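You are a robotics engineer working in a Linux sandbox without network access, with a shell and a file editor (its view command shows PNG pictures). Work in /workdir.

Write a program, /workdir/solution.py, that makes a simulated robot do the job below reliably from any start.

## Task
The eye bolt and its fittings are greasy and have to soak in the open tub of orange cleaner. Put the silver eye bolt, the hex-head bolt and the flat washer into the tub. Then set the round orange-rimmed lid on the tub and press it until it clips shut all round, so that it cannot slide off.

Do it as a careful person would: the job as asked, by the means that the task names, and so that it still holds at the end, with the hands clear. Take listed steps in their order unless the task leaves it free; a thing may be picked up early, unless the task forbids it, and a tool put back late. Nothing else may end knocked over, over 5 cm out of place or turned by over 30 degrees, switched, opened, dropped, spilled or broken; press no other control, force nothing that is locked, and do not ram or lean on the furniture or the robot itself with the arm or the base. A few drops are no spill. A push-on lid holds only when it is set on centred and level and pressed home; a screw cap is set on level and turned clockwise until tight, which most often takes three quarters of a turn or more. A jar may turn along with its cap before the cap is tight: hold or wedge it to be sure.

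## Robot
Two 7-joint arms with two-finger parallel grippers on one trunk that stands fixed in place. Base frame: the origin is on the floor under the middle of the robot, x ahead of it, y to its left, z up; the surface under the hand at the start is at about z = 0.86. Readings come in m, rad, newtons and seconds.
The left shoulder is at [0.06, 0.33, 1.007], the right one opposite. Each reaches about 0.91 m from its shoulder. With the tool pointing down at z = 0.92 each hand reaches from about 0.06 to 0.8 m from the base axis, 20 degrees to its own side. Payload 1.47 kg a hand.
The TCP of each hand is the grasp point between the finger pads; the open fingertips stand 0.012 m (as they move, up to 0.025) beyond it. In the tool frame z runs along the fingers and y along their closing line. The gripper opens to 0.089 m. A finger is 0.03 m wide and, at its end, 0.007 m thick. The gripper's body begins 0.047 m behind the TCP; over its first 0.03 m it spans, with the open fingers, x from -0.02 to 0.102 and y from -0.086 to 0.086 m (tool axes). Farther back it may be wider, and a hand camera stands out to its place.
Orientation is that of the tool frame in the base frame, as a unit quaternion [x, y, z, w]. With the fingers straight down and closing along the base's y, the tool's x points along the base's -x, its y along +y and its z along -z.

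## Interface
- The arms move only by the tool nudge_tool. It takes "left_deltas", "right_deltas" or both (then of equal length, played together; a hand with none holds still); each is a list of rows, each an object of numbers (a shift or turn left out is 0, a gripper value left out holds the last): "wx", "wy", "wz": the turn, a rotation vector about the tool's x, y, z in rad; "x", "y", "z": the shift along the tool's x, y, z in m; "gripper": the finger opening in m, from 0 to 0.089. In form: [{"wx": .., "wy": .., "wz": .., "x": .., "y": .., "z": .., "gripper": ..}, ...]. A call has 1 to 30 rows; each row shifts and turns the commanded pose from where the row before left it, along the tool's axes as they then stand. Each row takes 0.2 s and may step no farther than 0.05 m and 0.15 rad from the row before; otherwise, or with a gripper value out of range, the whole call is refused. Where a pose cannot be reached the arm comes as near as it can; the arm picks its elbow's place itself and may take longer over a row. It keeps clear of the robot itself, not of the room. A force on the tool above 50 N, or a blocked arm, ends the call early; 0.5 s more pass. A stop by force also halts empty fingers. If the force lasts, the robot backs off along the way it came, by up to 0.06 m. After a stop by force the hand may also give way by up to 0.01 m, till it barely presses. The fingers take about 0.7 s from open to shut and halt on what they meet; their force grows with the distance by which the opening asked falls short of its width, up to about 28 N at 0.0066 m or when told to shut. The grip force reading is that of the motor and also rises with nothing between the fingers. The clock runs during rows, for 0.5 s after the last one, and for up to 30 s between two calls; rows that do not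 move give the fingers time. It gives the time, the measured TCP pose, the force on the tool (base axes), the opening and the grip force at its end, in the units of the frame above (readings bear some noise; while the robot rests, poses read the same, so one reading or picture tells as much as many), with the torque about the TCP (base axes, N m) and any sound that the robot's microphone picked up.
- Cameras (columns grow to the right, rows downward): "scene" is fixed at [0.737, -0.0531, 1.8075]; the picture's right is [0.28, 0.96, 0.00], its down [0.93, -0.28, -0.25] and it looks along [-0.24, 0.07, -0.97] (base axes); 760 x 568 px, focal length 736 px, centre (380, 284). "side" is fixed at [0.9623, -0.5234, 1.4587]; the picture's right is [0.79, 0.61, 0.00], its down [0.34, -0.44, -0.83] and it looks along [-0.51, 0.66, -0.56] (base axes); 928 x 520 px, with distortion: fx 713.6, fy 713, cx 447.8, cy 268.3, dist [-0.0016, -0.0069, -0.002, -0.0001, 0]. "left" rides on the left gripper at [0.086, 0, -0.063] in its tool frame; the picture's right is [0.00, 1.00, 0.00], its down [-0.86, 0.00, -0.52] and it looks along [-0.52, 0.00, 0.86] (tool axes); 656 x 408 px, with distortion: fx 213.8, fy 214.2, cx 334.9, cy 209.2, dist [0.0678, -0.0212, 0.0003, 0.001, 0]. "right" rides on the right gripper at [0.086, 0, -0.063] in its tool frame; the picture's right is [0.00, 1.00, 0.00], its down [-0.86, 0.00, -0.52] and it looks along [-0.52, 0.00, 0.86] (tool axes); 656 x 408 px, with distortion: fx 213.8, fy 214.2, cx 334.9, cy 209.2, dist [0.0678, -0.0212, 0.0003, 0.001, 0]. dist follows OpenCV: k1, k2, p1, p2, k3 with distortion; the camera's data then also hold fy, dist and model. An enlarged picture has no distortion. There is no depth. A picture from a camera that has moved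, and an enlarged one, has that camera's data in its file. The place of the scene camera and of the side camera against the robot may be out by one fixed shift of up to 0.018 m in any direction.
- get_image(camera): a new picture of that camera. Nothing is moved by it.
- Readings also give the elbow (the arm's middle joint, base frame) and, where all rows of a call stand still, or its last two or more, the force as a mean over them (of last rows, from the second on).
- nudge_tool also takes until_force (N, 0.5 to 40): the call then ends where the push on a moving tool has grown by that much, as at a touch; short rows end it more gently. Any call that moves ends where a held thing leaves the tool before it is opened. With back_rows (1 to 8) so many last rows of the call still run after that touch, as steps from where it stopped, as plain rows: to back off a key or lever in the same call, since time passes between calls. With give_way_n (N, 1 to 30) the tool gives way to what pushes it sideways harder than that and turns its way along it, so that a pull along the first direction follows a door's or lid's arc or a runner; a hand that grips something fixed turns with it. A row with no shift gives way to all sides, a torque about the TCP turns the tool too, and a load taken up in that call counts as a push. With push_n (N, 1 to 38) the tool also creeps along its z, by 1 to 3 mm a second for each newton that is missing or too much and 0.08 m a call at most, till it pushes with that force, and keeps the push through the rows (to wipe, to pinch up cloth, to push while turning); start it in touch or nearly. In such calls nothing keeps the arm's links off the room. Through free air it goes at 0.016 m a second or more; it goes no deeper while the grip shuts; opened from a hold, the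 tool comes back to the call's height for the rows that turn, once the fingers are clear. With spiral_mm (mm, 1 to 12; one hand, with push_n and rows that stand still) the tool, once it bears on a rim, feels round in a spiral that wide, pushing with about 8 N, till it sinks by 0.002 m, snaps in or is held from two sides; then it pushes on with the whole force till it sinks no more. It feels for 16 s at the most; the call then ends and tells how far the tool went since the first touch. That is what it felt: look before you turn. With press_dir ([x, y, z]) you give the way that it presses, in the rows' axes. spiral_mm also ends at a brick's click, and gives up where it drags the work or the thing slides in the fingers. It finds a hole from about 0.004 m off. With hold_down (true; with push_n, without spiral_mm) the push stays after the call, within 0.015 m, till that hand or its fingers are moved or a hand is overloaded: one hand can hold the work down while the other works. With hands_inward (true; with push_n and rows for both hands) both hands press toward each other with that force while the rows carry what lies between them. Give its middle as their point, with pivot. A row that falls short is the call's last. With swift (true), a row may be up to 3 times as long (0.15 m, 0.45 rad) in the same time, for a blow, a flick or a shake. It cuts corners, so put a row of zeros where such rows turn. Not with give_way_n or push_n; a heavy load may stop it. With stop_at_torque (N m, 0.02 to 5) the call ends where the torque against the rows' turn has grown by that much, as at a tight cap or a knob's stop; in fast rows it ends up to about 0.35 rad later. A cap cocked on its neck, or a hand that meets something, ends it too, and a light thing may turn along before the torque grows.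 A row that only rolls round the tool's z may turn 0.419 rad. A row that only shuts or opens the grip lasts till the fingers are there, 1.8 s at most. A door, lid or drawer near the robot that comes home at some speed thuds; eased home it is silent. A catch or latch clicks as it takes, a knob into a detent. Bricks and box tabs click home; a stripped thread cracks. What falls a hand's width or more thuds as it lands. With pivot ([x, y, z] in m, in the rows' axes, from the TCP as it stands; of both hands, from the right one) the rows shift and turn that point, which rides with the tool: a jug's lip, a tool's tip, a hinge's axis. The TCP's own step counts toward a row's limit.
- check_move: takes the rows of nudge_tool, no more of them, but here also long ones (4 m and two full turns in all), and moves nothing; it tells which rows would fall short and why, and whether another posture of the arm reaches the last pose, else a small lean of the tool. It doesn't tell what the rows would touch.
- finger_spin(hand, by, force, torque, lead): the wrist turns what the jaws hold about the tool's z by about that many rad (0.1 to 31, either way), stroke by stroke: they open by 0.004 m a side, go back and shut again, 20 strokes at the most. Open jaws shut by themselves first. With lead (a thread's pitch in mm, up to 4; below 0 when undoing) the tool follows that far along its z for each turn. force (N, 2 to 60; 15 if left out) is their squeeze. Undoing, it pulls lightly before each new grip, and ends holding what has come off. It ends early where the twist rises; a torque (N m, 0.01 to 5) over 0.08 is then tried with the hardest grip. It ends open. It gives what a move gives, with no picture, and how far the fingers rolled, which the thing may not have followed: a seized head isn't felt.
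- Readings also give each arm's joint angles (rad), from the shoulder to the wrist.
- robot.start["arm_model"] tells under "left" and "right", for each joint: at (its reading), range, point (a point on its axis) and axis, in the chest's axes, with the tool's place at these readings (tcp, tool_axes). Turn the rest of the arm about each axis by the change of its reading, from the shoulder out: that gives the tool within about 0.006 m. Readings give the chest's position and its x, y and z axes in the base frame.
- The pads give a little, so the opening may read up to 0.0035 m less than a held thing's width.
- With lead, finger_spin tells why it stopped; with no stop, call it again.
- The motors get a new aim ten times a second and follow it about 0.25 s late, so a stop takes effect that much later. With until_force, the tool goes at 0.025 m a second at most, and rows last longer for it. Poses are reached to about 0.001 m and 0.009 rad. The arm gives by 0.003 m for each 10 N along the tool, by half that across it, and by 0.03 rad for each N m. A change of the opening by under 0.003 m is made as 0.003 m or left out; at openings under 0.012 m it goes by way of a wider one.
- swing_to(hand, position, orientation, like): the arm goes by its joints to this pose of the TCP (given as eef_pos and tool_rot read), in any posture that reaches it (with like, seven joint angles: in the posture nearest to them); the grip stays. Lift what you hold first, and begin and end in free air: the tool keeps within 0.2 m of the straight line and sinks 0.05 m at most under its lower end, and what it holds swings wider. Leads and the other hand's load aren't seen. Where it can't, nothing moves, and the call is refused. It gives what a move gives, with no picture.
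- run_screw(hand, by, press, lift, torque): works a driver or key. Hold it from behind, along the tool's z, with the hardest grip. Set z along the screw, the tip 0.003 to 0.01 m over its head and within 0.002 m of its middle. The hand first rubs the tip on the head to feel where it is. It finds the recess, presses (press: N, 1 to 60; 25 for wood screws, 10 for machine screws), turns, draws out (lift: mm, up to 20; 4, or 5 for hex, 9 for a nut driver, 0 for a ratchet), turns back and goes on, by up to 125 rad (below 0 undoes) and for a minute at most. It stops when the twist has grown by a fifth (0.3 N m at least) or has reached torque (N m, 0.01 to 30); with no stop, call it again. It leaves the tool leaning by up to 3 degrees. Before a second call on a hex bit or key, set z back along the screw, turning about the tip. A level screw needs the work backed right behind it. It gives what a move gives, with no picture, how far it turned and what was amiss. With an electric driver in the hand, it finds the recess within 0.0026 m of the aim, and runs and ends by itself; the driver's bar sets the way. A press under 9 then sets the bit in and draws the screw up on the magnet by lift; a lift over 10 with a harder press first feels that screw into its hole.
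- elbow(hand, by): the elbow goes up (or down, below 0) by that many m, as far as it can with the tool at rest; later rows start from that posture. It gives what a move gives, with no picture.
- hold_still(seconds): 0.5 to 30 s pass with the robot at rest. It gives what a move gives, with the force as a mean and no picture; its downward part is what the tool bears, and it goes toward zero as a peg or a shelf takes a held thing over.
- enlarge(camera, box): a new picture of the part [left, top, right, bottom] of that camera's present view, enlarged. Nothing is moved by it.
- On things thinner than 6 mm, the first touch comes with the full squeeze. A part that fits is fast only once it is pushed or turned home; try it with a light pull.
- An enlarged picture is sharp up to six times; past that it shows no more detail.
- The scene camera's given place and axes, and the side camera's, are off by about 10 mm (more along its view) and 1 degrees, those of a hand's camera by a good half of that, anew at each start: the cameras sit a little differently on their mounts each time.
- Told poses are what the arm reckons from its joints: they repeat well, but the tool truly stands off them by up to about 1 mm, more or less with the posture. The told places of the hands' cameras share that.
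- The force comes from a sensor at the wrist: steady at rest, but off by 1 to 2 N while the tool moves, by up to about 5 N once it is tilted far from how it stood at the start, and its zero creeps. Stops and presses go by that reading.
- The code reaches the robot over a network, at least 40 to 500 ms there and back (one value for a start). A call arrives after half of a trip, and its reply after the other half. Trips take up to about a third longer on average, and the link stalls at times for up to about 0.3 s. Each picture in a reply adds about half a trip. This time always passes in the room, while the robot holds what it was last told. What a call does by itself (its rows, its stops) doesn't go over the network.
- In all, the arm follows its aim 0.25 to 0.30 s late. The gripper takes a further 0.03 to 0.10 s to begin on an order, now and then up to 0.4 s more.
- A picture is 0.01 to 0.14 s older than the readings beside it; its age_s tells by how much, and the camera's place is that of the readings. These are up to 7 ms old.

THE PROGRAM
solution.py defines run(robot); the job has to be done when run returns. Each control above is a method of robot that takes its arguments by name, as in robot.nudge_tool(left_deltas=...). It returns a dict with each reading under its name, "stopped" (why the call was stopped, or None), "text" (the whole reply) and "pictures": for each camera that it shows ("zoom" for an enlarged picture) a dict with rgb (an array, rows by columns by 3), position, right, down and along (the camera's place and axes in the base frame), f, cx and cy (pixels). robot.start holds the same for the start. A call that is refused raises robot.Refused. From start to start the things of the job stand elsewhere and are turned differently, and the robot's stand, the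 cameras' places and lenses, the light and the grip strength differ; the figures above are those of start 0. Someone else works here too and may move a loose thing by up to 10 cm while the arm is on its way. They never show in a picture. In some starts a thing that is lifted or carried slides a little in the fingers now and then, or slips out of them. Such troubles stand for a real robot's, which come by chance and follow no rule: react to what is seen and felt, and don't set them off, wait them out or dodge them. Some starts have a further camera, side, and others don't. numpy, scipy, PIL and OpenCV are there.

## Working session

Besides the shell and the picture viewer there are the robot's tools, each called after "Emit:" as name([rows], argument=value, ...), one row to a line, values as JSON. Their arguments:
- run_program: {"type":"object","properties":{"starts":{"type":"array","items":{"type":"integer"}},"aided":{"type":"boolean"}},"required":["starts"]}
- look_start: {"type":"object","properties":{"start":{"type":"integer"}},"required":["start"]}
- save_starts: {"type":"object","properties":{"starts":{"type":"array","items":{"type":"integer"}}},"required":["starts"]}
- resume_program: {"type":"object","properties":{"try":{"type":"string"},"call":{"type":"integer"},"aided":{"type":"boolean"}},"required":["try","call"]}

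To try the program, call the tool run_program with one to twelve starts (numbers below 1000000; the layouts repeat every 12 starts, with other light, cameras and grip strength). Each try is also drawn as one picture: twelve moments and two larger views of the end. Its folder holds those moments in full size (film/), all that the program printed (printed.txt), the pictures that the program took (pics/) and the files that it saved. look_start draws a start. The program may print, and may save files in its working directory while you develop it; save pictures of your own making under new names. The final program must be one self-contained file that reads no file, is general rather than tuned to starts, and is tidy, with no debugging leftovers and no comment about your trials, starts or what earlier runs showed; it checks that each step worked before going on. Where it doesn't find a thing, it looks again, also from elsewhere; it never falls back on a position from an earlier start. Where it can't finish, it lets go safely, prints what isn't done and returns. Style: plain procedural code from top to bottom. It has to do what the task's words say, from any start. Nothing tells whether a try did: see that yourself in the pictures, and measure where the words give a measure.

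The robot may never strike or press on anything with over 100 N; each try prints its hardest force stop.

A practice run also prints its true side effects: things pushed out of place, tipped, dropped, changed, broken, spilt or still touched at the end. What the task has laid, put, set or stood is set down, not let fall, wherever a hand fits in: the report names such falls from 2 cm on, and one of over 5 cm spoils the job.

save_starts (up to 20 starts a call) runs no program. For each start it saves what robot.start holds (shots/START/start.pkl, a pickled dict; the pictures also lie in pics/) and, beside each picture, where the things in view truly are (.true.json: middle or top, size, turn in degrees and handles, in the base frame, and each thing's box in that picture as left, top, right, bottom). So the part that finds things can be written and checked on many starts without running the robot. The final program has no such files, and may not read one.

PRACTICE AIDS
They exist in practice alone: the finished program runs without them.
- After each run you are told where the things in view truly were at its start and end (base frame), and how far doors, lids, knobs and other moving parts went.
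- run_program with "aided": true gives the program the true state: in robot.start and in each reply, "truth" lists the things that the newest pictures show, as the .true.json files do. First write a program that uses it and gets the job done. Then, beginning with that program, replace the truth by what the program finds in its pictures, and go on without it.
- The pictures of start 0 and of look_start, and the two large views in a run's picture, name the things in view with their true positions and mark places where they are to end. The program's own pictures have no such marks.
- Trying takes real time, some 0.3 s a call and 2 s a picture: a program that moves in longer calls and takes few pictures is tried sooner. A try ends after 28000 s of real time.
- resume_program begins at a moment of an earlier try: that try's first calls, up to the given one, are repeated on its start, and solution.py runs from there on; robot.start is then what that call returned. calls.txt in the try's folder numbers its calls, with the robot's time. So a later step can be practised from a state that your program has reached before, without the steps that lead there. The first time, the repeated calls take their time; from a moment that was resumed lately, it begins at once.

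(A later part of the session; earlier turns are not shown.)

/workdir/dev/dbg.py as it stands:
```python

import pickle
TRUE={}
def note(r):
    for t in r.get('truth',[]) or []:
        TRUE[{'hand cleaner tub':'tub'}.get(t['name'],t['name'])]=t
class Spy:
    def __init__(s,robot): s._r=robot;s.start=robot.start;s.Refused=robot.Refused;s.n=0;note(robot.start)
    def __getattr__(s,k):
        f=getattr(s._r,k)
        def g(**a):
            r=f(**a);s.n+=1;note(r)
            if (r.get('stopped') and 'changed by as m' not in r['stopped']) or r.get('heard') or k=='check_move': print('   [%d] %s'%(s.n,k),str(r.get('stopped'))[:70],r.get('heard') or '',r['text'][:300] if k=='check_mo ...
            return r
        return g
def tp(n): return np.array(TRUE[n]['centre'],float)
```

```bash
cd /workdir; ls; ls dev dev/src; wc -l dev/src/*; cat dev/mk.sh; cat dev/src/a_head.py dev/src/b_vision.py dev/src/b_zcircle.py
```

```text
dev
pics
runs
shots
solution.py
start0
dev:
base.py
dbg.py
dbg2.py
dbg3.py
dbg4.py
meas.py
mk.sh
p1.py
prof.py
s1.png
s2.png
sheet.py
src
t_data.py
t_lid.py
t_parts.py
t_set.py
t_set2.py
t_sp.py
t_tol.py
t_wash.py
t_x.py
v1.py
v2.py
v3.py
v4.py
v5.py

dev/src:
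a_head.py
b_vision.py
b_zcircle.py
c_motion.py
d_look.py
e_parts.py
f_lid.py
g_run.py
   90 dev/src/a_head.py
  125 dev/src/b_vision.py
   47 dev/src/b_zcircle.py
  200 dev/src/c_motion.py
  128 dev/src/d_look.py
  166 dev/src/e_parts.py
  309 dev/src/f_lid.py
   23 dev/src/g_run.py
 1088 total
cd /workdir; cat dev/src/[a-g]_*.py dev/dbg.py dev/dbg2.py dev/dbg3.py dev/dbg4.py > solution.py; python -c "import solution"
"""Put the eye bolt, the hex-head bolt and the washer into the tub and clip the lid on.

Things are found by their outlines, first in the fixed cameras and then from close by with the
hand cameras. The lid is wider than a gripper opens, so it is carried between both hands.
Lengths are in m, angles in rad, places in the base frame.
"""
from itertools import product
from types import SimpleNamespace

import cv2
import numpy as np
from scipy import fft
from scipy.ndimage import gaussian_filter1d, map_coordinates
from scipy.optimize import least_squares
from scipy.spatial import cKDTree
from scipy.spatial.transform import Rotation

HANDS = ("left", "right")
SHOULDER = {"left": np.array([0.06, 0.33, 1.007]), "right": np.array([0.06, -0.33, 1.007])}
CAMERA_PLACE = np.array([0.086, 0.0, -0.063])       # of a hand camera, in the tool frame
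CAMERA_AXIS = np.array([-0.517, 0.0, 0.856])
OPEN = 0.089
GUARD = 4.0                                         # N at which a move near the things is ended
MOST_ROLL = 2.55                                    # of the wrist, from the camera facing away from the shoulder
NOWHERE = -1000.0                                   # pixel coordinate of what a camera cannot show
UP = np.array([0.0, 0.0, 1.0])

BENCH = 0.86
TUB_RADIUS, RIM_RADIUS, TUB_HEIGHT = 0.055, 0.0543, 0.089
LID_RADIUS, LABEL_RADIUS, LABEL_HEIGHT = 0.059, 0.042, 0.0075
RIM = BENCH + TUB_HEIGHT
CIRCLE = {"lid": LABEL_RADIUS, "tub": RIM_RADIUS}
TRAVEL = RIM + 0.07                                 # TCP height at which a hand clears all on the bench

# Outlines from above, about each thing's middle, with the head or the eye toward +x.
# circles: (x, radius); bars: (x from, x to, half width); height: of the outline over the bench;
# size: half the length; far, close: the least match that is worth a close look, and that counts in one.
THINGS = {
    "eye bolt": dict(circles=[(0.0265, 0.016), (0.0265, 0.008)], bars=[(-0.0425, 0.012, 0.004)],
                     height=0.004, size=0.043, far=0.8, close=0.95),
    "bolt": dict(circles=[], bars=[(-0.029, 0.022, 0.005), (0.022, 0.029, 0.0095)],
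                 height=0.007, size=0.03, far=0.75, close=0.85),
    "washer": dict(circles=[(0.0, 0.012), (0.0, 0.0064)], bars=[], height=0.002, size=0.012, far=0.8, close=1.1),
    "lid": dict(circles=[(0.0, LID_RADIUS), (0.0, LABEL_RADIUS)], bars=[], height=LABEL_HEIGHT, size=0.059, far=0.6),
    "tub": dict(circles=[(0.0, TUB_RADIUS)], bars=[], height=TUB_HEIGHT, size=0.055, far=0.5),
}

# at: where along its x a part is pinched; width: its width there; opening: that of the fingers round it;
# gap: how far over the bench the edge of a leaning finger may be there.
PARTS = {
    "eye bolt": dict(at=-0.011, width=0.008, opening=0.03, gap=0.0015),
    "bolt": dict(at=-0.005, width=0.01, opening=0.032, gap=0.0025),
    "washer": dict(at=0.0, width=0.024, opening=0.04, gap=0.0004),
}

# The lid is squeezed between the two fingers of one hand (the fork) and one fingertip of the other (the thumb).
FORK_OPENING, THUMB_OPENING = 0.055, 0.04
SQUEEZE = 7.0
SEAT_HEIGHT = 0.004                                 # of the label over the rim when the lid sits on the tub

# Distance, wrist roll, and the side to which the camera is aimed past the lid (0: straight at it).
CALIBRATION_VIEWS = ((0.24, 1.4, 0), (0.28, 0.4, 2.0), (0.24, 0, 0), (0.34, 0, 0), (0.28, -0.4, -2.0), (0.24, -1.4, 0))


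class GiveUp(Exception):
    """The job cannot be carried on."""


# ---------------------------------------------------------------- geometry

def wrap(angle):
    return (angle + np.pi) % (2 * np.pi) - np.pi


def heading(angle):
    """Level unit vector, or vectors, at this angle."""
    return np.stack([np.cos(angle), np.sin(angle), np.zeros_like(angle, dtype=float)], -1)


def turn(vector):
    return Rotation.from_rotvec(vector).as_matrix()


def level_distance(a, b):
    return np.linalg.norm((np.asarray(a) - b)[..., :2], axis=-1)


def at_height(place, z):
    return np.array([place[0], place[1], z])


# ---------------------------------------------------------------- pictures

def project(picture, points):
    """Pixels of points; far outside the picture for points that it cannot show."""
    d = points - picture["position"]
    depth = np.maximum(d @ picture["along"], 1e-4)
    x, y = d @ picture["right"] / depth, d @ picture["down"] / depth
    r2 = x * x + y * y
    k1, k2, p1, p2, k3 = picture.get("dist", np.zeros(5))
    gain = 1 + k1 * r2 + k2 * r2 ** 2 + k3 * r2 ** 3
    u = picture["cx"] + picture["f"] * (x * gain + 2 * p1 * x * y + p2 * (r2 + 2 * x * x))
    v = picture["cy"] + picture.get("fy", picture["f"]) * (y * gain + p1 * (r2 + 2 * y * y) + 2 * p2 * x * y)
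    return np.where((r2 < 3.5)[..., None], np.stack([u, v], -1), NOWHERE)


def shown(picture, pixels):
    """Which pixels lie in the picture and are not hidden by the hand's own fingers."""
    rows, columns = picture["rgb"].shape[:2]
    u, v = pixels[..., 0], pixels[..., 1]
    inside = (u > 2) & (u < columns - 3) & (v > 2) & (v < rows - 3)
    if "hidden" in picture:
        inside &= picture["hidden"][v.clip(0, rows - 1).astype(int), u.clip(0, columns - 1).astype(int)] == 0
    return inside


def top_view(picture, centre, half, step):
    """The level plane through centre as seen from above: x along columns, y along rows."""
    ticks = np.arange(-half, half + step / 2, step)
    grid = centre + np.stack([*np.meshgrid(ticks, ticks), np.zeros((len(ticks),) * 2)], -1)
    pixels = project(picture, grid).astype(np.float32)
    shrink = picture["f"] * step / np.linalg.norm(centre - picture["position"])
    rgb = cv2.GaussianBlur(picture["rgb"].astype(np.float32), (0, 0), max(0.4 * shrink, 0.3))
    view = cv2.remap(rgb, pixels - 0.5, None, cv2.INTER_CUBIC, borderMode=cv2.BORDER_REPLICATE)
    return view.clip(0, 255), shown(picture, pixels), grid


def features(view, valid, step):
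    """Per pixel: edge direction (doubled angle, two channels), unlikeness to the bench, orangeness."""
    log = np.log(cv2.GaussianBlur(view, (0, 0), 0.8) + 12)
    slope = cv2.Sobel(log, cv2.CV_32F, 1, 0) + 1j * cv2.Sobel(log, cv2.CV_32F, 0, 1)
    power = (np.abs(slope) ** 2).mean(-1)
    floor = 10 * np.percentile(power[valid], 35) + 0.003
    edge = (slope ** 2).mean(-1) / (power + floor)
    grey = (log.mean(-1) * 45).astype(np.uint8)
    unlike = np.abs(log.mean(-1) - (cv2.medianBlur(grey, int(0.05 / step) | 1) + 0.5) / 45)
    unlike = cv2.morphologyEx(((unlike - 0.06) / 0.12).clip(0, 1), cv2.MORPH_CLOSE, np.ones((int(0.003 / step) | 1,) * 2))
    warmth = log[..., 0] - log[..., 2]
    warmth -= np.percentile(warmth[valid], 25)
    orange = ((warmth - 0.3) / 0.3).clip(0, 1)
    return (np.stack([edge.real, edge.imag, unlike, orange]) * valid).astype(np.float32)


def body_mask(name, x, y):
    """Which points lie within the thing's outer outline."""
    mask = np.zeros(x.shape, bool)
    for cx, radius in THINGS[name]["circles"]:
        mask |= np.hypot(x - cx, y) <= radius
    for start, end, half in THINGS[name]["bars"]:
        mask |= (x >= start) & (x <= end) & (np.abs(y) <= half)
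    return mask


def outline(name):
    """Points a millimetre apart along the thing's edges, and the edges' normals as angles."""
    edges = []
    for cx, radius in THINGS[name]["circles"]:
        edges += [(cx + radius * np.cos(a), radius * np.sin(a), a) for a in np.arange(0, 2 * np.pi, 0.001 / radius)]
    for start, end, half in THINGS[name]["bars"]:
        edges += [(x, y, np.pi / 2) for x in np.arange(start + 0.0005, end, 0.001) for y in (-half, half)]
        edges += [(x, y, 0.0) for x in (start, end) for y in np.arange(-half + 0.0005, half, 0.001)]
    x, y, normal = np.array(edges).T
    dx, dy = 0.0006 * np.cos(normal), 0.0006 * np.sin(normal)
    buried = body_mask(name, x + dx, y + dy) & body_mask(name, x - dx, y - dy) & (normal == 0)
    return x[~buried], y[~buried], normal[~buried]


def template(name, angle, step):
    """Kernels for the features: the outline counts for the thing, edges round about it against it."""
    x, y, normal = outline(name)
    half = int((np.hypot(x, y).max() + 0.012) / step)
    c, s = np.cos(angle), np.sin(angle)
    columns, rows = (np.rint(v / step).astype(int) + half for v in (c * x - s * y, s * x + c * y))
    kernels = np.zeros((4, 2 * half + 1, 2 * half + 1), np.float32)
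    np.add.at(kernels[0], (rows, columns), np.cos(2 * (normal + angle)) / len(x))
    np.add.at(kernels[1], (rows, columns), np.sin(2 * (normal + angle)) / len(x))
    gy, gx = np.mgrid[-half:half + 1, -half:half + 1] * step
    body = body_mask(name, c * gx + s * gy, c * gy - s * gx)
    radius = np.hypot(gx, gy)
    if name == "lid":
        regions = [(3, (radius > 0.046) & (radius < 0.057), 0.5), (3, radius < 0.036, -0.8), (3, radius > 0.063, -0.3)]
    elif name == "tub":
        regions = [(3, radius < 0.025, 0.5), (3, radius > 0.06, -0.5)]
    else:
        away = cv2.distanceTransform((~body).astype(np.uint8), cv2.DIST_L2, 3) * step
        regions = [(2, body, 0.8), (2, (away > 0.003) & (away < 0.011), -1.2), (3, away < 0.004, -1.0)]
    for channel, region, weight in regions:
        kernels[channel] += weight * region / region.sum()
    return kernels


def match(picture, name, near, half, step, base=BENCH):
    """The likeliest places of a thing within half of near, best first, as (score, place, angle)."""
    centre = at_height(near, base + THINGS[name]["height"])
    view, valid, grid = top_view(picture, centre, half + 0.07, step)
    if valid.mean() < 0.02:
        return []
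    size = (fft.next_fast_len(len(view) + 8, real=True),) * 2
    spectra = fft.rfft2(features(view, valid, step), size)
    best, best_angle = np.full(valid.shape, -1.0), np.zeros(valid.shape)
    for angle in np.radians(np.arange(0, 180, 6)) if THINGS[name]["bars"] else [0.0]:
        kernels = template(name, angle, step)
        shift, kernels = kernels.shape[1] // 2, fft.rfft2(kernels, size)
        for flip, weights, roll in ((0, kernels.conj(), shift), (np.pi, kernels, -shift)):
            score = np.roll(fft.irfft2((spectra * weights).sum(0), size), roll, (0, 1))[:len(view), :len(view)]
            best_angle[score > best] = angle + flip
            best = np.maximum(best, score)
    best[level_distance(grid, centre) > half] = -1
    found = []
    for _ in range(4):
        peak = np.unravel_index(best.argmax(), best.shape)
        found.append((float(best[peak]), grid[peak], best_angle[peak]))
        best[level_distance(grid, grid[peak]) < 0.035] = -1
    return found


def trace(picture, name, centre, tilt=np.zeros(3), span=0.004):
    """Sight lines to the edge of the lid's label, or to the tub's rim, near the guessed circle."""
    spokes = heading(np.linspace(0, 2 * np.pi, 120, endpoint=False)) @ turn(tilt).T
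    offsets = np.arange(-span - 0.004, span + 0.004, 0.0001)
    points = centre + spokes[:, None] * (CIRCLE[name] + offsets)[:, None]
    pixels = project(picture, points)
    blue = map_coordinates(picture["rgb"][..., 2].astype(float), pixels[..., ::-1].transpose(2, 0, 1) - 0.5, order=1)
    blue /= np.median(blue.max(1)) + 10
    allowed = np.abs(offsets) < span
    if name == "lid":
        broad = np.where(allowed, -gaussian_filter1d(blue, 15, order=1), -1)
        allowed = allowed & (np.abs(offsets - offsets[broad.argmax(1), None]) < 0.0012)
        response, least = -gaussian_filter1d(blue, 4, order=1), 0.01
    else:
        smooth = gaussian_filter1d(blue, 3)
        response, least = smooth - np.maximum(np.roll(smooth, 12, 1), np.roll(smooth, -12, 1)), 0.025
    spoke, peak = np.arange(len(spokes)), np.where(allowed, response, -1).argmax(1)
    before, top, after = (response[spoke, peak + k] for k in (-1, 0, 1))
    good = (top > np.maximum(least, np.maximum(before, after))) & shown(picture, pixels)[:, np.abs(offsets) < span + 0.001].all(1)
    between = 0.00005 * (after - before)[good] / (2 * top - before - after)[good]
    return points[spoke, peak][good] + between[:, None] * spokes[good] - picture["position"]


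def circle_misfit(origin, sights, name, centre, tilt=np.zeros(3)):
    """How far each sight line passes from the circle, scaled to where the line was traced."""
    normal = turn(tilt) @ UP
    lengths = (centre - origin) @ normal / (sights @ normal)
    return (np.linalg.norm(origin + sights * lengths[:, None] - centre, axis=1) - CIRCLE[name]) / lengths


def fit_circle(picture, name, guess):
    """Centre and tilt of the label, or of the rim (taken as level), near guess; None if it isn't there."""
    values = np.r_[guess, np.zeros(3)]

    def misfit(loose):
        trial = np.r_[loose, values[len(loose):]]
        return 1000 * circle_misfit(picture["position"], sights, name, trial[:3], trial[3:])

    for span, free in ((0.006, 3), (0.004, 3), (0.003, 5), (0.002, 5)) if name == "lid" else ((0.006, 3), (0.003, 3), (0.002, 3)):
        sights = trace(picture, name, values[:3], values[3:], span)
        if len(sights) < 40:
            return None
        fit = least_squares(misfit, values[:free], loss="cauchy", f_scale=100 * span, x_scale=[1, 1, 1, 20, 20][:free])
        values[:free] = fit.x
    return (values[:3], values[3:]) if (np.abs(fit.fun) < 0.4).sum() >= max(40, 0.7 * len(sights)) else None
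```

```bash
cd /workdir; cat dev/src/c_motion.py dev/src/d_look.py
```

```text
# ---------------------------------------------------------------- the hands and their moves

def tool_axes(yaw, lean=(0.0, 0.0)):
    """Tool frame with its x (the camera's side) at yaw and the fingers leaning toward lean."""
    c, s = np.cos(yaw), np.sin(yaw)
    return turn([lean[1], -lean[0], 0]) @ np.array([[c, s, 0], [s, -c, 0], [0, 0, -1.0]])


def yaw_and_lean(axes):
    lean = axes[:2, 2] / np.sinc(np.arccos(np.clip(-axes[2, 2], -1, 1)) / np.pi)
    x = turn([-lean[1], lean[0], 0]) @ axes[:, 0]
    return np.arctan2(x[1], x[0]), lean


def bearing(hand, place):
    d = place - SHOULDER[hand]
    return np.arctan2(d[..., 1], d[..., 0])


def wrist_roll(hand, place, axes):
    return wrap(yaw_and_lean(axes)[0] - bearing(hand, place))


def spare_reach(hand, place, axes):
    """How much farther the arm could stretch at this pose; below 0 where it is out of reach."""
    d = place - 0.2465 * axes[..., 2] - SHOULDER[hand]
    along = (d * axes[..., 2]).sum(-1)
    return 0.64 - np.hypot(np.sqrt(np.maximum((d * d).sum(-1) - along ** 2, 0)) - 0.076, along)


def tip_length(width):
    """How far the fingertips stand beyond the TCP at this opening."""
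    return np.sqrt(0.055 ** 2 - (width / 2 - 0.009) ** 2) - 0.0298


def hull_points(sections, spacing=0.006):
    """Points on a solid given by rectangular sections (z, x from, x to, y from, y to)."""
    points = []
    for a, b in zip(np.array(sections), np.array(sections[1:])):
        for z, x0, x1, y0, y1 in np.linspace(a, b, int(np.abs(b - a).max() / spacing) + 2):
            xs, ys = (np.linspace(p, q, int(abs(q - p) / spacing) + 2) for p, q in ((x0, x1), (y0, y1)))
            points += [(x, y, z) for x in xs for y in ys if x in (x0, x1) or y in (y0, y1)]
    return np.array(points)


def hand_pieces(width):
    """Points on the two fingers, the body and the camera, in the tool frame."""
    tip, y = tip_length(width), width / 2
    pad = hull_points([(tip - back, -0.0155, 0.0155, y, y + 0.0065) for back in (0, 0.04)])
    links = hull_points([(tip - back, -0.008, 0.008, y + inner, y + outer) for back, inner, outer in (
        (0.009, 0.006, 0.0135), (0.046, 0.0, 0.018), (0.058, 0.0, 0.035), (0.061, 0.0, 0.052), (0.072, 0.0, 0.052))])
    body = hull_points([(-0.047, -0.025, 0.025, -0.052, 0.052), (-0.08, -0.037, 0.037, -0.052, 0.052),
                        (-0.085, -0.06, 0.045, -0.052, 0.052), (-0.13, -0.06, 0.05, -0.052, 0.052),
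                        (-0.25, -0.05, 0.05, -0.05, 0.05)], 0.012)
    camera = hull_points([(z, 0.072, 0.111, -0.022, 0.022) for z in (-0.06, -0.11)], 0.012)
    finger = np.vstack([pad, links])
    return finger, finger * [1, -1, 1], body, camera


def hand_points(width):
    return np.vstack(hand_pieces(width))


def room_from_tub(points, tub):
    """The least distance of points from the tub, taken as solid."""
    return np.maximum(level_distance(points, tub) - TUB_RADIUS, points[..., 2] - RIM).min(-1)


def pose(bot, hand):
    return np.array(bot.now[hand + "_eef_pos"]), Rotation.from_quat(bot.now[hand + "_tool_rot"]).as_matrix()


def opening(bot, hand):
    return bot.now[hand + "_width"]


def make_row(axes, shift, rotation=np.zeros(3)):
    """A row for a shift and a turn that are given in base axes."""
    return dict(zip(("x", "y", "z", "wx", "wy", "wz"), map(float, [*axes.T @ shift, *axes.T @ rotation])))


def play(bot, rows, **options):
    """Play the rows of one hand or both; False if something ended them early."""
    for first in range(0, len(next(iter(rows.values()))), 30):
        bot.now = bot.robot.nudge_tool(**{hand + "_deltas": own[first:first + 30] for hand, own in rows.items()}, **options)
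        if bot.now["stopped"]:
            return False
    return True


def rows_to(bot, goals, step):
    """Rows that take hands straight to their goal poses, turning each wrist the way that it can go."""
    ways = {}
    for hand, (place, axes) in goals.items():
        start, start_axes = pose(bot, hand)
        (yaw, lean), (_, goal_lean) = yaw_and_lean(start_axes), yaw_and_lean(axes)
        joint = bot.now[hand + "_joint angles"][6] * (1 if hand == "left" else -1)
        roll = joint + wrap(wrist_roll(hand, start, start_axes) - joint)
        swing = wrist_roll(hand, place, axes) - roll + bearing(hand, place) - bearing(hand, start)
        ways[hand] = np.r_[start, yaw, lean], np.r_[place - start, swing, goal_lean - lean]
    count = 1 + int(max(max(np.linalg.norm(way[:3]) / step, (abs(way[3]) + np.linalg.norm(way[4:])) / 0.14)
                        for _, way in ways.values()))
    rows = {}
    for hand, (start, way) in ways.items():
        frames = [tool_axes(at[3], at[4:]) for at in np.linspace(start, start + way, count + 1)]
        rows[hand] = [make_row(a, way[:3] / count, Rotation.from_matrix(b @ a.T).as_rotvec())
                      for a, b in zip(frames, frames[1:])]
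    return rows


def move(bot, goals, step=0.04, within=0.003, **options):
    """Take hands straight to their goal poses; False if one was stopped or did not get there."""
    for _ in range(3):
        if not play(bot, rows_to(bot, goals, step), **options):
            return False
        errors = [(np.linalg.norm(pose(bot, hand)[0] - place), Rotation.from_matrix(pose(bot, hand)[1].T @ axes).magnitude())
                  for hand, (place, axes) in goals.items()]
        if all(off < within and angle < 0.02 for off, angle in errors):
            return True
    return False


def shift(bot, hand, by, step=0.02, **options):
    """Shift one hand; False if something ended the move early."""
    count = int(np.linalg.norm(by) / step) + 1
    return play(bot, {hand: [make_row(pose(bot, hand)[1], by / count)] * count}, **options)


def feel_down(bot, hand, depth, force=2.0):
    """Lower the hand gently by depth at most; True if it met something."""
    return not shift(bot, hand, -depth * UP, 0.001, until_force=force)


def grip(bot, hand, width):
    play(bot, {hand: [{"gripper": float(width)}] * 3})


def above(hand, place, axes, height=TRAVEL):
    """This pose raised to at least height, and drawn toward the shoulder as far as reach demands."""
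    place = at_height(place, max(place[2], height))
    while spare_reach(hand, place, axes) < 0 and level_distance(place, SHOULDER[hand]) > 0.2:
        place = place - 0.003 * heading(bearing(hand, place))
    return place, axes


def rise(bot, hands, height=TRAVEL):
    goals = {hand: above(hand, *pose(bot, hand), height) for hand in hands if pose(bot, hand)[0][2] < height - 0.01}
    return not goals or move(bot, goals, 0.02, 0.008)


def swing(bot, hand, place, axes):
    """Take a hand to high above this pose by its joints, into a posture that is far from their ends."""
    place, axes = above(hand, place, axes, TRAVEL + 0.07)
    side = 1 if hand == "left" else -1
    like = [-side * bearing(hand, place), 0.4, 0, 1.4, 0, 1.3, side * wrist_roll(hand, place, axes)]
    if not rise(bot, [hand], TRAVEL + 0.07):
        return False
    try:
        bot.now = bot.robot.swing_to(hand=hand, position=place.tolist(), like=[float(v) for v in like],
                                     orientation=Rotation.from_matrix(axes).as_quat().tolist())
    except bot.robot.Refused:
        return False
    return not bot.now["stopped"]


def travel(bot, goals):
    """Take hands over everything on the bench to above their goals, and any other hand out of the way."""
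    idle = {hand: rest_pose(hand) for hand in HANDS
            if hand not in goals and np.linalg.norm(pose(bot, hand)[0] - rest_pose(hand)[0]) > 0.03}
    if not rise(bot, HANDS):
        return False
    for stage, within in ((idle, 0.02), ({hand: above(hand, *goal) for hand, goal in goals.items()}, 0.003)):
        if stage and not move(bot, stage, within=within):
            if not (all(swing(bot, hand, *goal) for hand, goal in stage.items()) and move(bot, stage, within=within)):
                return False
    return True


def rest_pose(hand):
    side = 1 if hand == "left" else -1
    return np.array([0.25, 0.58 * side, 1.15]), tool_axes(0.9 * side)


def nearer_hand(place):
    return min(HANDS, key=lambda hand: level_distance(place, SHOULDER[hand]))


def view_pose(hand, place, distance, roll=0.0):
    """A pose from which the hand's camera looks at place from about this far."""
    outward = bearing(hand, place)
    least = np.clip(1.8 * (level_distance(place, SHOULDER[hand]) - 0.3), 0, 0.5) * np.cos(roll) ** 2
    for lean in np.arange(least, 1.1, 0.04):
        axes = tool_axes(outward + roll, lean * heading(outward))
        tcp = place - axes @ (distance * CAMERA_AXIS + CAMERA_PLACE)
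        tcp[2] = max(tcp[2], TRAVEL)
        if spare_reach(hand, tcp, axes) > 0.005:
            break
    return above(hand, tcp, axes)


# ---------------------------------------------------------------- looking

def hand_picture(bot, hand, centre=None, half=None, covers=()):
    """A picture of the hand's camera, enlarged to half round centre if these are given.

    Its camera data are corrected by the calibration. What the hands hide, and any further
    sets of points in covers, is marked as hidden.
    """
    place, axes = pose(bot, hand)
    if centre is None:
        picture = bot.robot.get_image(camera=hand)["pictures"][hand]
    else:
        first, (first_place, first_axes) = bot.first[hand]
        border = centre + half * heading(np.arange(16) * np.pi / 8)
        pixels = project(first, (border - place) @ axes @ first_axes.T + first_place)
        size = first["rgb"].shape[1::-1]
        low, high = pixels.min(0).clip(0, np.subtract(size, 24)), pixels.max(0).clip(24, size)
        box = [int(v) for v in (*low, *np.maximum(high, low + 24))]
        picture = bot.robot.enlarge(camera=hand, box=box)["pictures"]["zoom"]
    mount = bot.mount.get(hand, np.zeros(6))
    rotation = axes @ turn(mount[3:]) @ axes.T
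    picture = {**picture, "position": picture["position"] + axes @ mount[:3],
               **{key: rotation @ picture[key] for key in ("right", "down", "along")}}
    for each in HANDS:
        at, frame = pose(bot, each)
        covers = [*covers, *(at + piece @ frame.T for piece in hand_pieces(opening(bot, each))[:2 if each == hand else 4])]
    hidden = np.zeros(picture["rgb"].shape[:2], np.uint8)
    for points in covers:
        pixels = project(picture, points)
        pixels = pixels[pixels[:, 0] != NOWHERE]
        if len(pixels):
            cv2.fillConvexPoly(hidden, cv2.convexHull(pixels.astype(np.int32)), 1)
    picture["hidden"] = cv2.dilate(hidden, np.ones((int(0.03 * picture["f"]) | 1,) * 2, np.uint8))
    return picture


def close_look(bot, hand, name, near, base=BENCH, covers=()):
    """The thing's place and angle if an enlarged picture shows it within 0.03 m of near, else None."""
    thing = THINGS[name]
    picture = hand_picture(bot, hand, at_height(near, base + thing["height"]), thing["size"] + 0.03, covers)
    for score, place, angle in match(picture, name, near, 0.03, 0.0007 if name in PARTS else 0.001, base)[:1]:
        if name in PARTS:
            return SimpleNamespace(place=place, angle=angle) if score > thing["close"] else None
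        circle = fit_circle(picture, name, place)
        if circle and abs(circle[0][2] - place[2]) < 0.025:
            return SimpleNamespace(place=circle[0], tilt=circle[1], picture=picture)
    return None


def look(bot, hand, name, near, base=BENCH):
    """Look for a thing from where the hand is: first at near, then round about. None if it isn't seen."""
    seen = close_look(bot, hand, name, near, base)
    if not seen:
        for score, place, _ in match(hand_picture(bot, hand), name, near, 0.18, 0.0012, base)[:2]:
            if not seen and score > THINGS[name]["far"]:
                seen = close_look(bot, hand, name, place, base)
    if seen:
        bot.places[name] = seen.place
    return seen


def guesses(bot, name, hands_busy):
    """Places worth a close look, with the distance to look from: the last known, the fixed cameras' best, a sweep."""
    if name in bot.places:
        yield bot.places[name], 0.24
    if not hands_busy:
        travel(bot, {})
    middle, half = (bot.places["tub"], 0.4) if "tub" in bot.places else (np.array([0.5, 0.0, BENCH]), 0.75)
    for camera in ("scene", "side"):
        if camera in bot.robot.start["pictures"]:
            picture = bot.robot.get_image(camera=camera)["pictures"][camera]
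            for score, place, _ in match(picture, name, middle, half, 0.0014 if name in PARTS else 0.002):
                if score > THINGS[name]["far"]:
                    yield place, 0.24
    sweep = [np.array([x, y, BENCH]) for x in (0.35, 0.55, 0.75) for y in np.arange(-0.6, 0.61, 0.2)]
    for place in sorted(sweep, key=lambda p: level_distance(p, middle)):
        if level_distance(place, middle) < half:
            yield place, 0.32


def find(bot, name, hand=None):
    """Search till a hand's camera shows the thing from close by. With hand, only that hand is moved."""
    for place, distance in guesses(bot, name, hand is not None):
        viewer = hand or nearer_hand(place)
        if place[0] > 0.15 and level_distance(place, SHOULDER[viewer]) < 0.95:
            place = at_height(place, BENCH + THINGS[name]["height"])
            seen = travel(bot, {viewer: view_pose(viewer, place, distance)}) and look(bot, viewer, name, place)
            if seen:
                return seen
    raise GiveUp(f"the {name} was not found")


def fit_mount(views):
    """The shift and turn of a hand's camera on its mount that make all views show one and the same level label.

    Each view may be off a little by itself, as the arm's poses are. None if the views don't agree.
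    """
    def misfit(values):
        mount, centre, slack = values[:6], values[6:9], values[9:].reshape(-1, 5)
        edges = [circle_misfit(origin + axes @ mount[:3], sights @ (axes @ turn(mount[3:]) @ axes.T).T,
                               "lid", centre + own[:3], np.r_[own[3:], 0]) / 0.0001
                 for (origin, sights, axes, _), own in zip(views, slack)]
        return np.concatenate([*edges, mount / np.repeat([0.006, 0.012], 3), [(centre[2] - BENCH - LABEL_HEIGHT) / 0.001],
                               (slack / [0.0004, 0.0004, 0.0004, 0.0015, 0.0015]).ravel()])

    fit = least_squares(misfit, np.r_[np.zeros(6), views[0][3], np.zeros(5 * len(views))], loss="soft_l1", f_scale=2, x_scale=0.001)
    return fit.x[:6] if np.abs(fit.fun[-5 * len(views):]).max() < 4 else None


def calibrate(bot, hand):
    """Find how the hand's camera truly sits, from several views of the lid's label."""
    for _ in range(3):
        views = []
        for distance, roll, aside in CALIBRATION_VIEWS:
            lid = bot.places["lid"]
            aim = lid + (0.14 * heading(bearing(hand, lid) + roll + aside) if aside else 0)
            seen = travel(bot, {hand: view_pose(hand, aim, distance, roll)}) and look(bot, hand, "lid", lid)
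            if seen:
                sights = trace(seen.picture, "lid", seen.place, seen.tilt, 0.002)
                views.append((seen.picture["position"], sights, pose(bot, hand)[1], seen.place))
        mount = fit_mount(views) if len(views) >= 5 else None
        if mount is not None:
            bot.mount[hand] = mount
            return
        find(bot, "lid")
    raise GiveUp(f"the {hand} camera could not be calibrated")
```

```bash
cd /workdir; cat dev/src/e_parts.py dev/src/g_run.py
```

```text
# ---------------------------------------------------------------- the three parts

def pinch_pose(name, seen, yaw, lean):
    """The pose with the open fingertips on the bench on both sides of the part.

    A leaning finger comes down to the bench with one corner only, so that corner is put by the part.
    """
    axes = tool_axes(yaw, lean * heading(yaw))
    corner = axes @ [-0.0155 if lean >= 0 else 0.0155, 0, tip_length(PARTS[name]["opening"])]
    inset = min(0.0155, 0.0005 + PARTS[name]["gap"] / np.tan(abs(lean) + 1e-6))
    pinch = at_height(seen.place, BENCH) + PARTS[name]["at"] * heading(seen.angle)
    return pinch - (inset if lean >= 0 else -inset) * heading(yaw) - corner, axes


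def held_points(name, seen, yaw, lean):
    """Points on the part in the tool frame, once the shutting fingers have turned it into line with them."""
    place, axes = pinch_pose(name, seen, yaw, lean)
    x, y, _ = outline(name)
    angle = seen.angle + wrap(2 * (yaw - seen.angle)) / 2
    edge = np.stack([x - PARTS[name]["at"], y, 0 * x], -1)[::3] @ turn(angle * UP).T
    pinch = seen.place + PARTS[name]["at"] * heading(seen.angle)
    return (np.vstack([edge + at_height(pinch, z) for z in (BENCH, BENCH + 2 * THINGS[name]["height"])]) - place) @ axes


def plan_pinch(bot, name, seen, tried):
    """The hand, yaw and lean that suit both the pinch and the way into the tub, unlike those tried in vain."""
    points, ways = hand_points(PARTS[name]["opening"]), {}
    for hand, skew, lean in product(HANDS, np.radians(np.arange(0, 360, 10)), np.radians(np.arange(-45, 46, 5))):
        yaw, askew = seen.angle + skew, abs(wrap(2 * skew)) / 2 if THINGS[name]["bars"] else 0
        place, axes = pinch_pose(name, seen, yaw, lean)
        roll = abs(wrist_roll(hand, place, axes))
        if askew > 0.55 or roll > MOST_ROLL or spare_reach(hand, place + 0.01 * UP, axes) < 0.003:
            continue
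        cost = abs(lean) + 2 * askew + 0.05 * roll ** 2
        cost += sum(0.5 for other, angle in tried if other == hand and abs(wrap(angle - yaw)) < 0.3)
        kind = (hand, np.cos(skew) > 0, int(lean / 0.17)) if THINGS[name]["bars"] else hand
        least = ways.get(kind, [np.inf])[0]
        if cost < least:
            way = np.linspace(place, above(hand, place, axes)[0], 6)
            room = room_from_tub(way[:, None] + points @ axes.T, bot.places["tub"]).min()
            cost += 30 * max(0.015 - room, 0)
            if room > 0.003 and cost < least:
                ways[kind] = cost, hand, yaw, lean
    best, least = None, np.inf
    for cost, hand, yaw, lean in sorted(ways.values()):
        way_in = cost < least and plan_drop(bot, hand, name, held_points(name, seen, yaw, lean))
        if way_in and cost + 60 * max(way_in.height - RIM + 0.048, 0) < least:
            best, least = (hand, yaw, lean), cost + 60 * max(way_in.height - RIM + 0.048, 0)
    if best is None:
        raise GiveUp(f"no hand can take the {name} to the tub")
    return best


def holds(bot, hand, name):
    return abs(opening(bot, hand) - PARTS[name]["width"]) < 0.004


def pick(bot, name, tried):
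    """Pinch the part and lift it. Gives the hand and the part's points in its tool frame, or None."""
    part, seen = PARTS[name], find(bot, name)
    hand, yaw, lean = plan_pinch(bot, name, seen, tried)
    place, axes = pinch_pose(name, seen, yaw, lean)
    hover = above(hand, place, axes)[0]
    hover = place + (hover - place) * 0.055 / (hover - place)[2]
    grip(bot, hand, 0.06)
    if not (travel(bot, {hand: (place, axes)}) and move(bot, {hand: (hover, axes)}, 0.02)):
        tried.append((hand, yaw))
        return None
    planned, seen = seen, look(bot, hand, name, seen.place)
    if not seen or level_distance(seen.place, planned.place) > 0.01:
        return None
    tried.append((hand, yaw))
    place = pinch_pose(name, seen, yaw, lean)[0]
    grip(bot, hand, part["opening"])
    if not (shift(bot, hand, place + 0.025 * UP - pose(bot, hand)[0], 0.01)
            and move(bot, {hand: (place + 0.02 * UP, axes)}, 0.01, 0.001)
            and feel_down(bot, hand, 0.028) and pose(bot, hand)[0][2] - place[2] < 0.003):
        return None
    play(bot, {hand: [{"gripper": float(width)} for width in np.linspace(part["opening"], part["width"] - 0.008, 6).clip(0)]})
    if holds(bot, hand, name) and shift(bot, hand, 0.008 * UP, 0.004) and rise(bot, [hand]) and holds(bot, hand, name):
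        return hand, held_points(name, seen, yaw, lean)
    if pose(bot, hand)[0][2] < place[2] + 0.01:
        grip(bot, hand, part["opening"])
    return None


def plan_drop(bot, hand, name, held):
    """The pose that brings the part deepest into the tub, beside what is in it; None if there is none.

    entry is the TCP's height with all just clear of the rim, height that of the part when it is let go.
    """
    tub, outward = bot.places["tub"], bearing(hand, bot.places["tub"])
    points = hand_points(PARTS[name]["width"] + 0.006)
    points = np.vstack([held, points[points[:, 2] > -0.1]])
    ticks = np.arange(-0.032, 0.033, 0.004)
    offsets = np.array([(x, y, 0) for x in ticks for y in ticks if np.hypot(x, y) < 0.033])
    best, least = None, np.inf
    for roll, lean in product(np.radians(np.arange(-90, 91, 15)), np.radians(np.arange(0, 56, 5))):
        axes = tool_axes(outward + roll, lean * heading(outward))
        middle = axes @ held.mean(0)
        solid = points @ axes.T
        tcp = at_height(tub - middle, 0) + offsets
        entry = RIM + 0.014 - solid[:, 2].min()
        reachable = spare_reach(hand, tcp + entry * UP, axes) > 0.003
        if not reachable.any():
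            continue
        tcp = tcp[reachable]
        radius = level_distance(tcp[:, None] + solid, tub)
        ground = np.interp(radius, [0.042, 0.0485, 0.0486], [BENCH + 0.005, RIM, RIM + 0.004])
        tcp[:, 2] = (ground - solid[:, 2]).max(1)
        cost = tcp[:, 2] + middle[2] + 0.002 * abs(roll) + 0.01 * lean + 0.05 * level_distance(tcp + middle, tub)
        if len(bot.in_tub):
            gaps = cKDTree(bot.in_tub).query((tcp[:, None] + solid[:len(held) // 2] - tub)[..., :2])[0].min(1)
            cost += 0.012 * (1 - gaps / 0.004).clip(0)
        if cost.min() < least:
            place, least = tcp[cost.argmin()], cost.min()
            best = SimpleNamespace(place=place, axes=axes, entry=entry, height=place[2] + middle[2])
    return best if best and best.height < RIM - 0.02 else None


def drop(bot, hand, name, held):
    """Lower the held part into the tub and let go of it there; False if it is lost on the way."""
    for _ in range(6):
        tub, way_in = bot.places["tub"], plan_drop(bot, hand, name, held)
        if not way_in:
            raise GiveUp(f"the {hand} hand cannot reach into the tub")
        place, axes, entry = way_in.place, way_in.axes, way_in.entry
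        arrived = travel(bot, {hand: (place, axes)}) and move(bot, {hand: (at_height(place, entry), axes)}, 0.02, 0.0015)
        if not holds(bot, hand, name):
            return False
        seen = arrived and (look(bot, hand, "tub", tub) or find(bot, "tub", hand))
        if not seen or level_distance(pose(bot, hand)[0], place) > 0.003 or level_distance(seen.place, tub) > 0.004:
            continue
        place = place + at_height(seen.place - tub, 0)
        if move(bot, {hand: (at_height(place, entry), axes)}, 0.01, 0.0015):
            shift(bot, hand, (place[2] - entry) * UP, 0.003, until_force=3.0)
        if not holds(bot, hand, name):
            shift(bot, hand, (entry - pose(bot, hand)[0][2]) * UP, 0.01)
            return False
        deep = pose(bot, hand)[0][2] < place[2] + 0.012
        if deep:
            shift(bot, hand, 0.0005 * UP)
            grip(bot, hand, PARTS[name]["width"] + 0.006)
            bot.in_tub = np.vstack([bot.in_tub, (place + held @ axes.T - seen.place)[:, :2]])
        shift(bot, hand, (entry - pose(bot, hand)[0][2]) * UP, 0.01)
        if deep:
            return True
    raise GiveUp(f"the {name} would not go into the tub")


def put_in_tub(bot, name):
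    tried = []
    for _ in range(8):
        taken = pick(bot, name, tried)
        if taken:
            tried.clear()
            done = drop(bot, taken[0], name, taken[1])
        rise(bot, HANDS)
        for hand in HANDS:
            if opening(bot, hand) < OPEN - 0.005:
                grip(bot, hand, OPEN)
        if taken and done:
            return
    raise GiveUp(f"the {name} could not be picked up")


# ---------------------------------------------------------------- the job

def run(robot):
    bot = SimpleNamespace(robot=robot, now=robot.start, mount={}, places={}, in_tub=np.zeros((0, 2)))
    bot.first = {hand: (robot.start["pictures"][hand], pose(bot, hand)) for hand in HANDS}
    to_do = [*(f"{name} into the tub" for name in PARTS), "lid onto the tub", "lid clipped shut"]
    try:
        find(bot, "tub")
        find(bot, "lid")
        for hand in HANDS:
            calibrate(bot, hand)
        find(bot, "tub")
        for name in PARTS:
            put_in_tub(bot, name)
            to_do.pop(0)
        put_lid_on(bot)
        to_do.pop(0)
        clip_lid(bot)
        print("The three parts are in the tub and the lid is clipped shut.")
    except GiveUp as trouble:
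        print(f"Stopped because {trouble}. Not done: {', '.join(to_do)}.")
    travel(bot, {})
```

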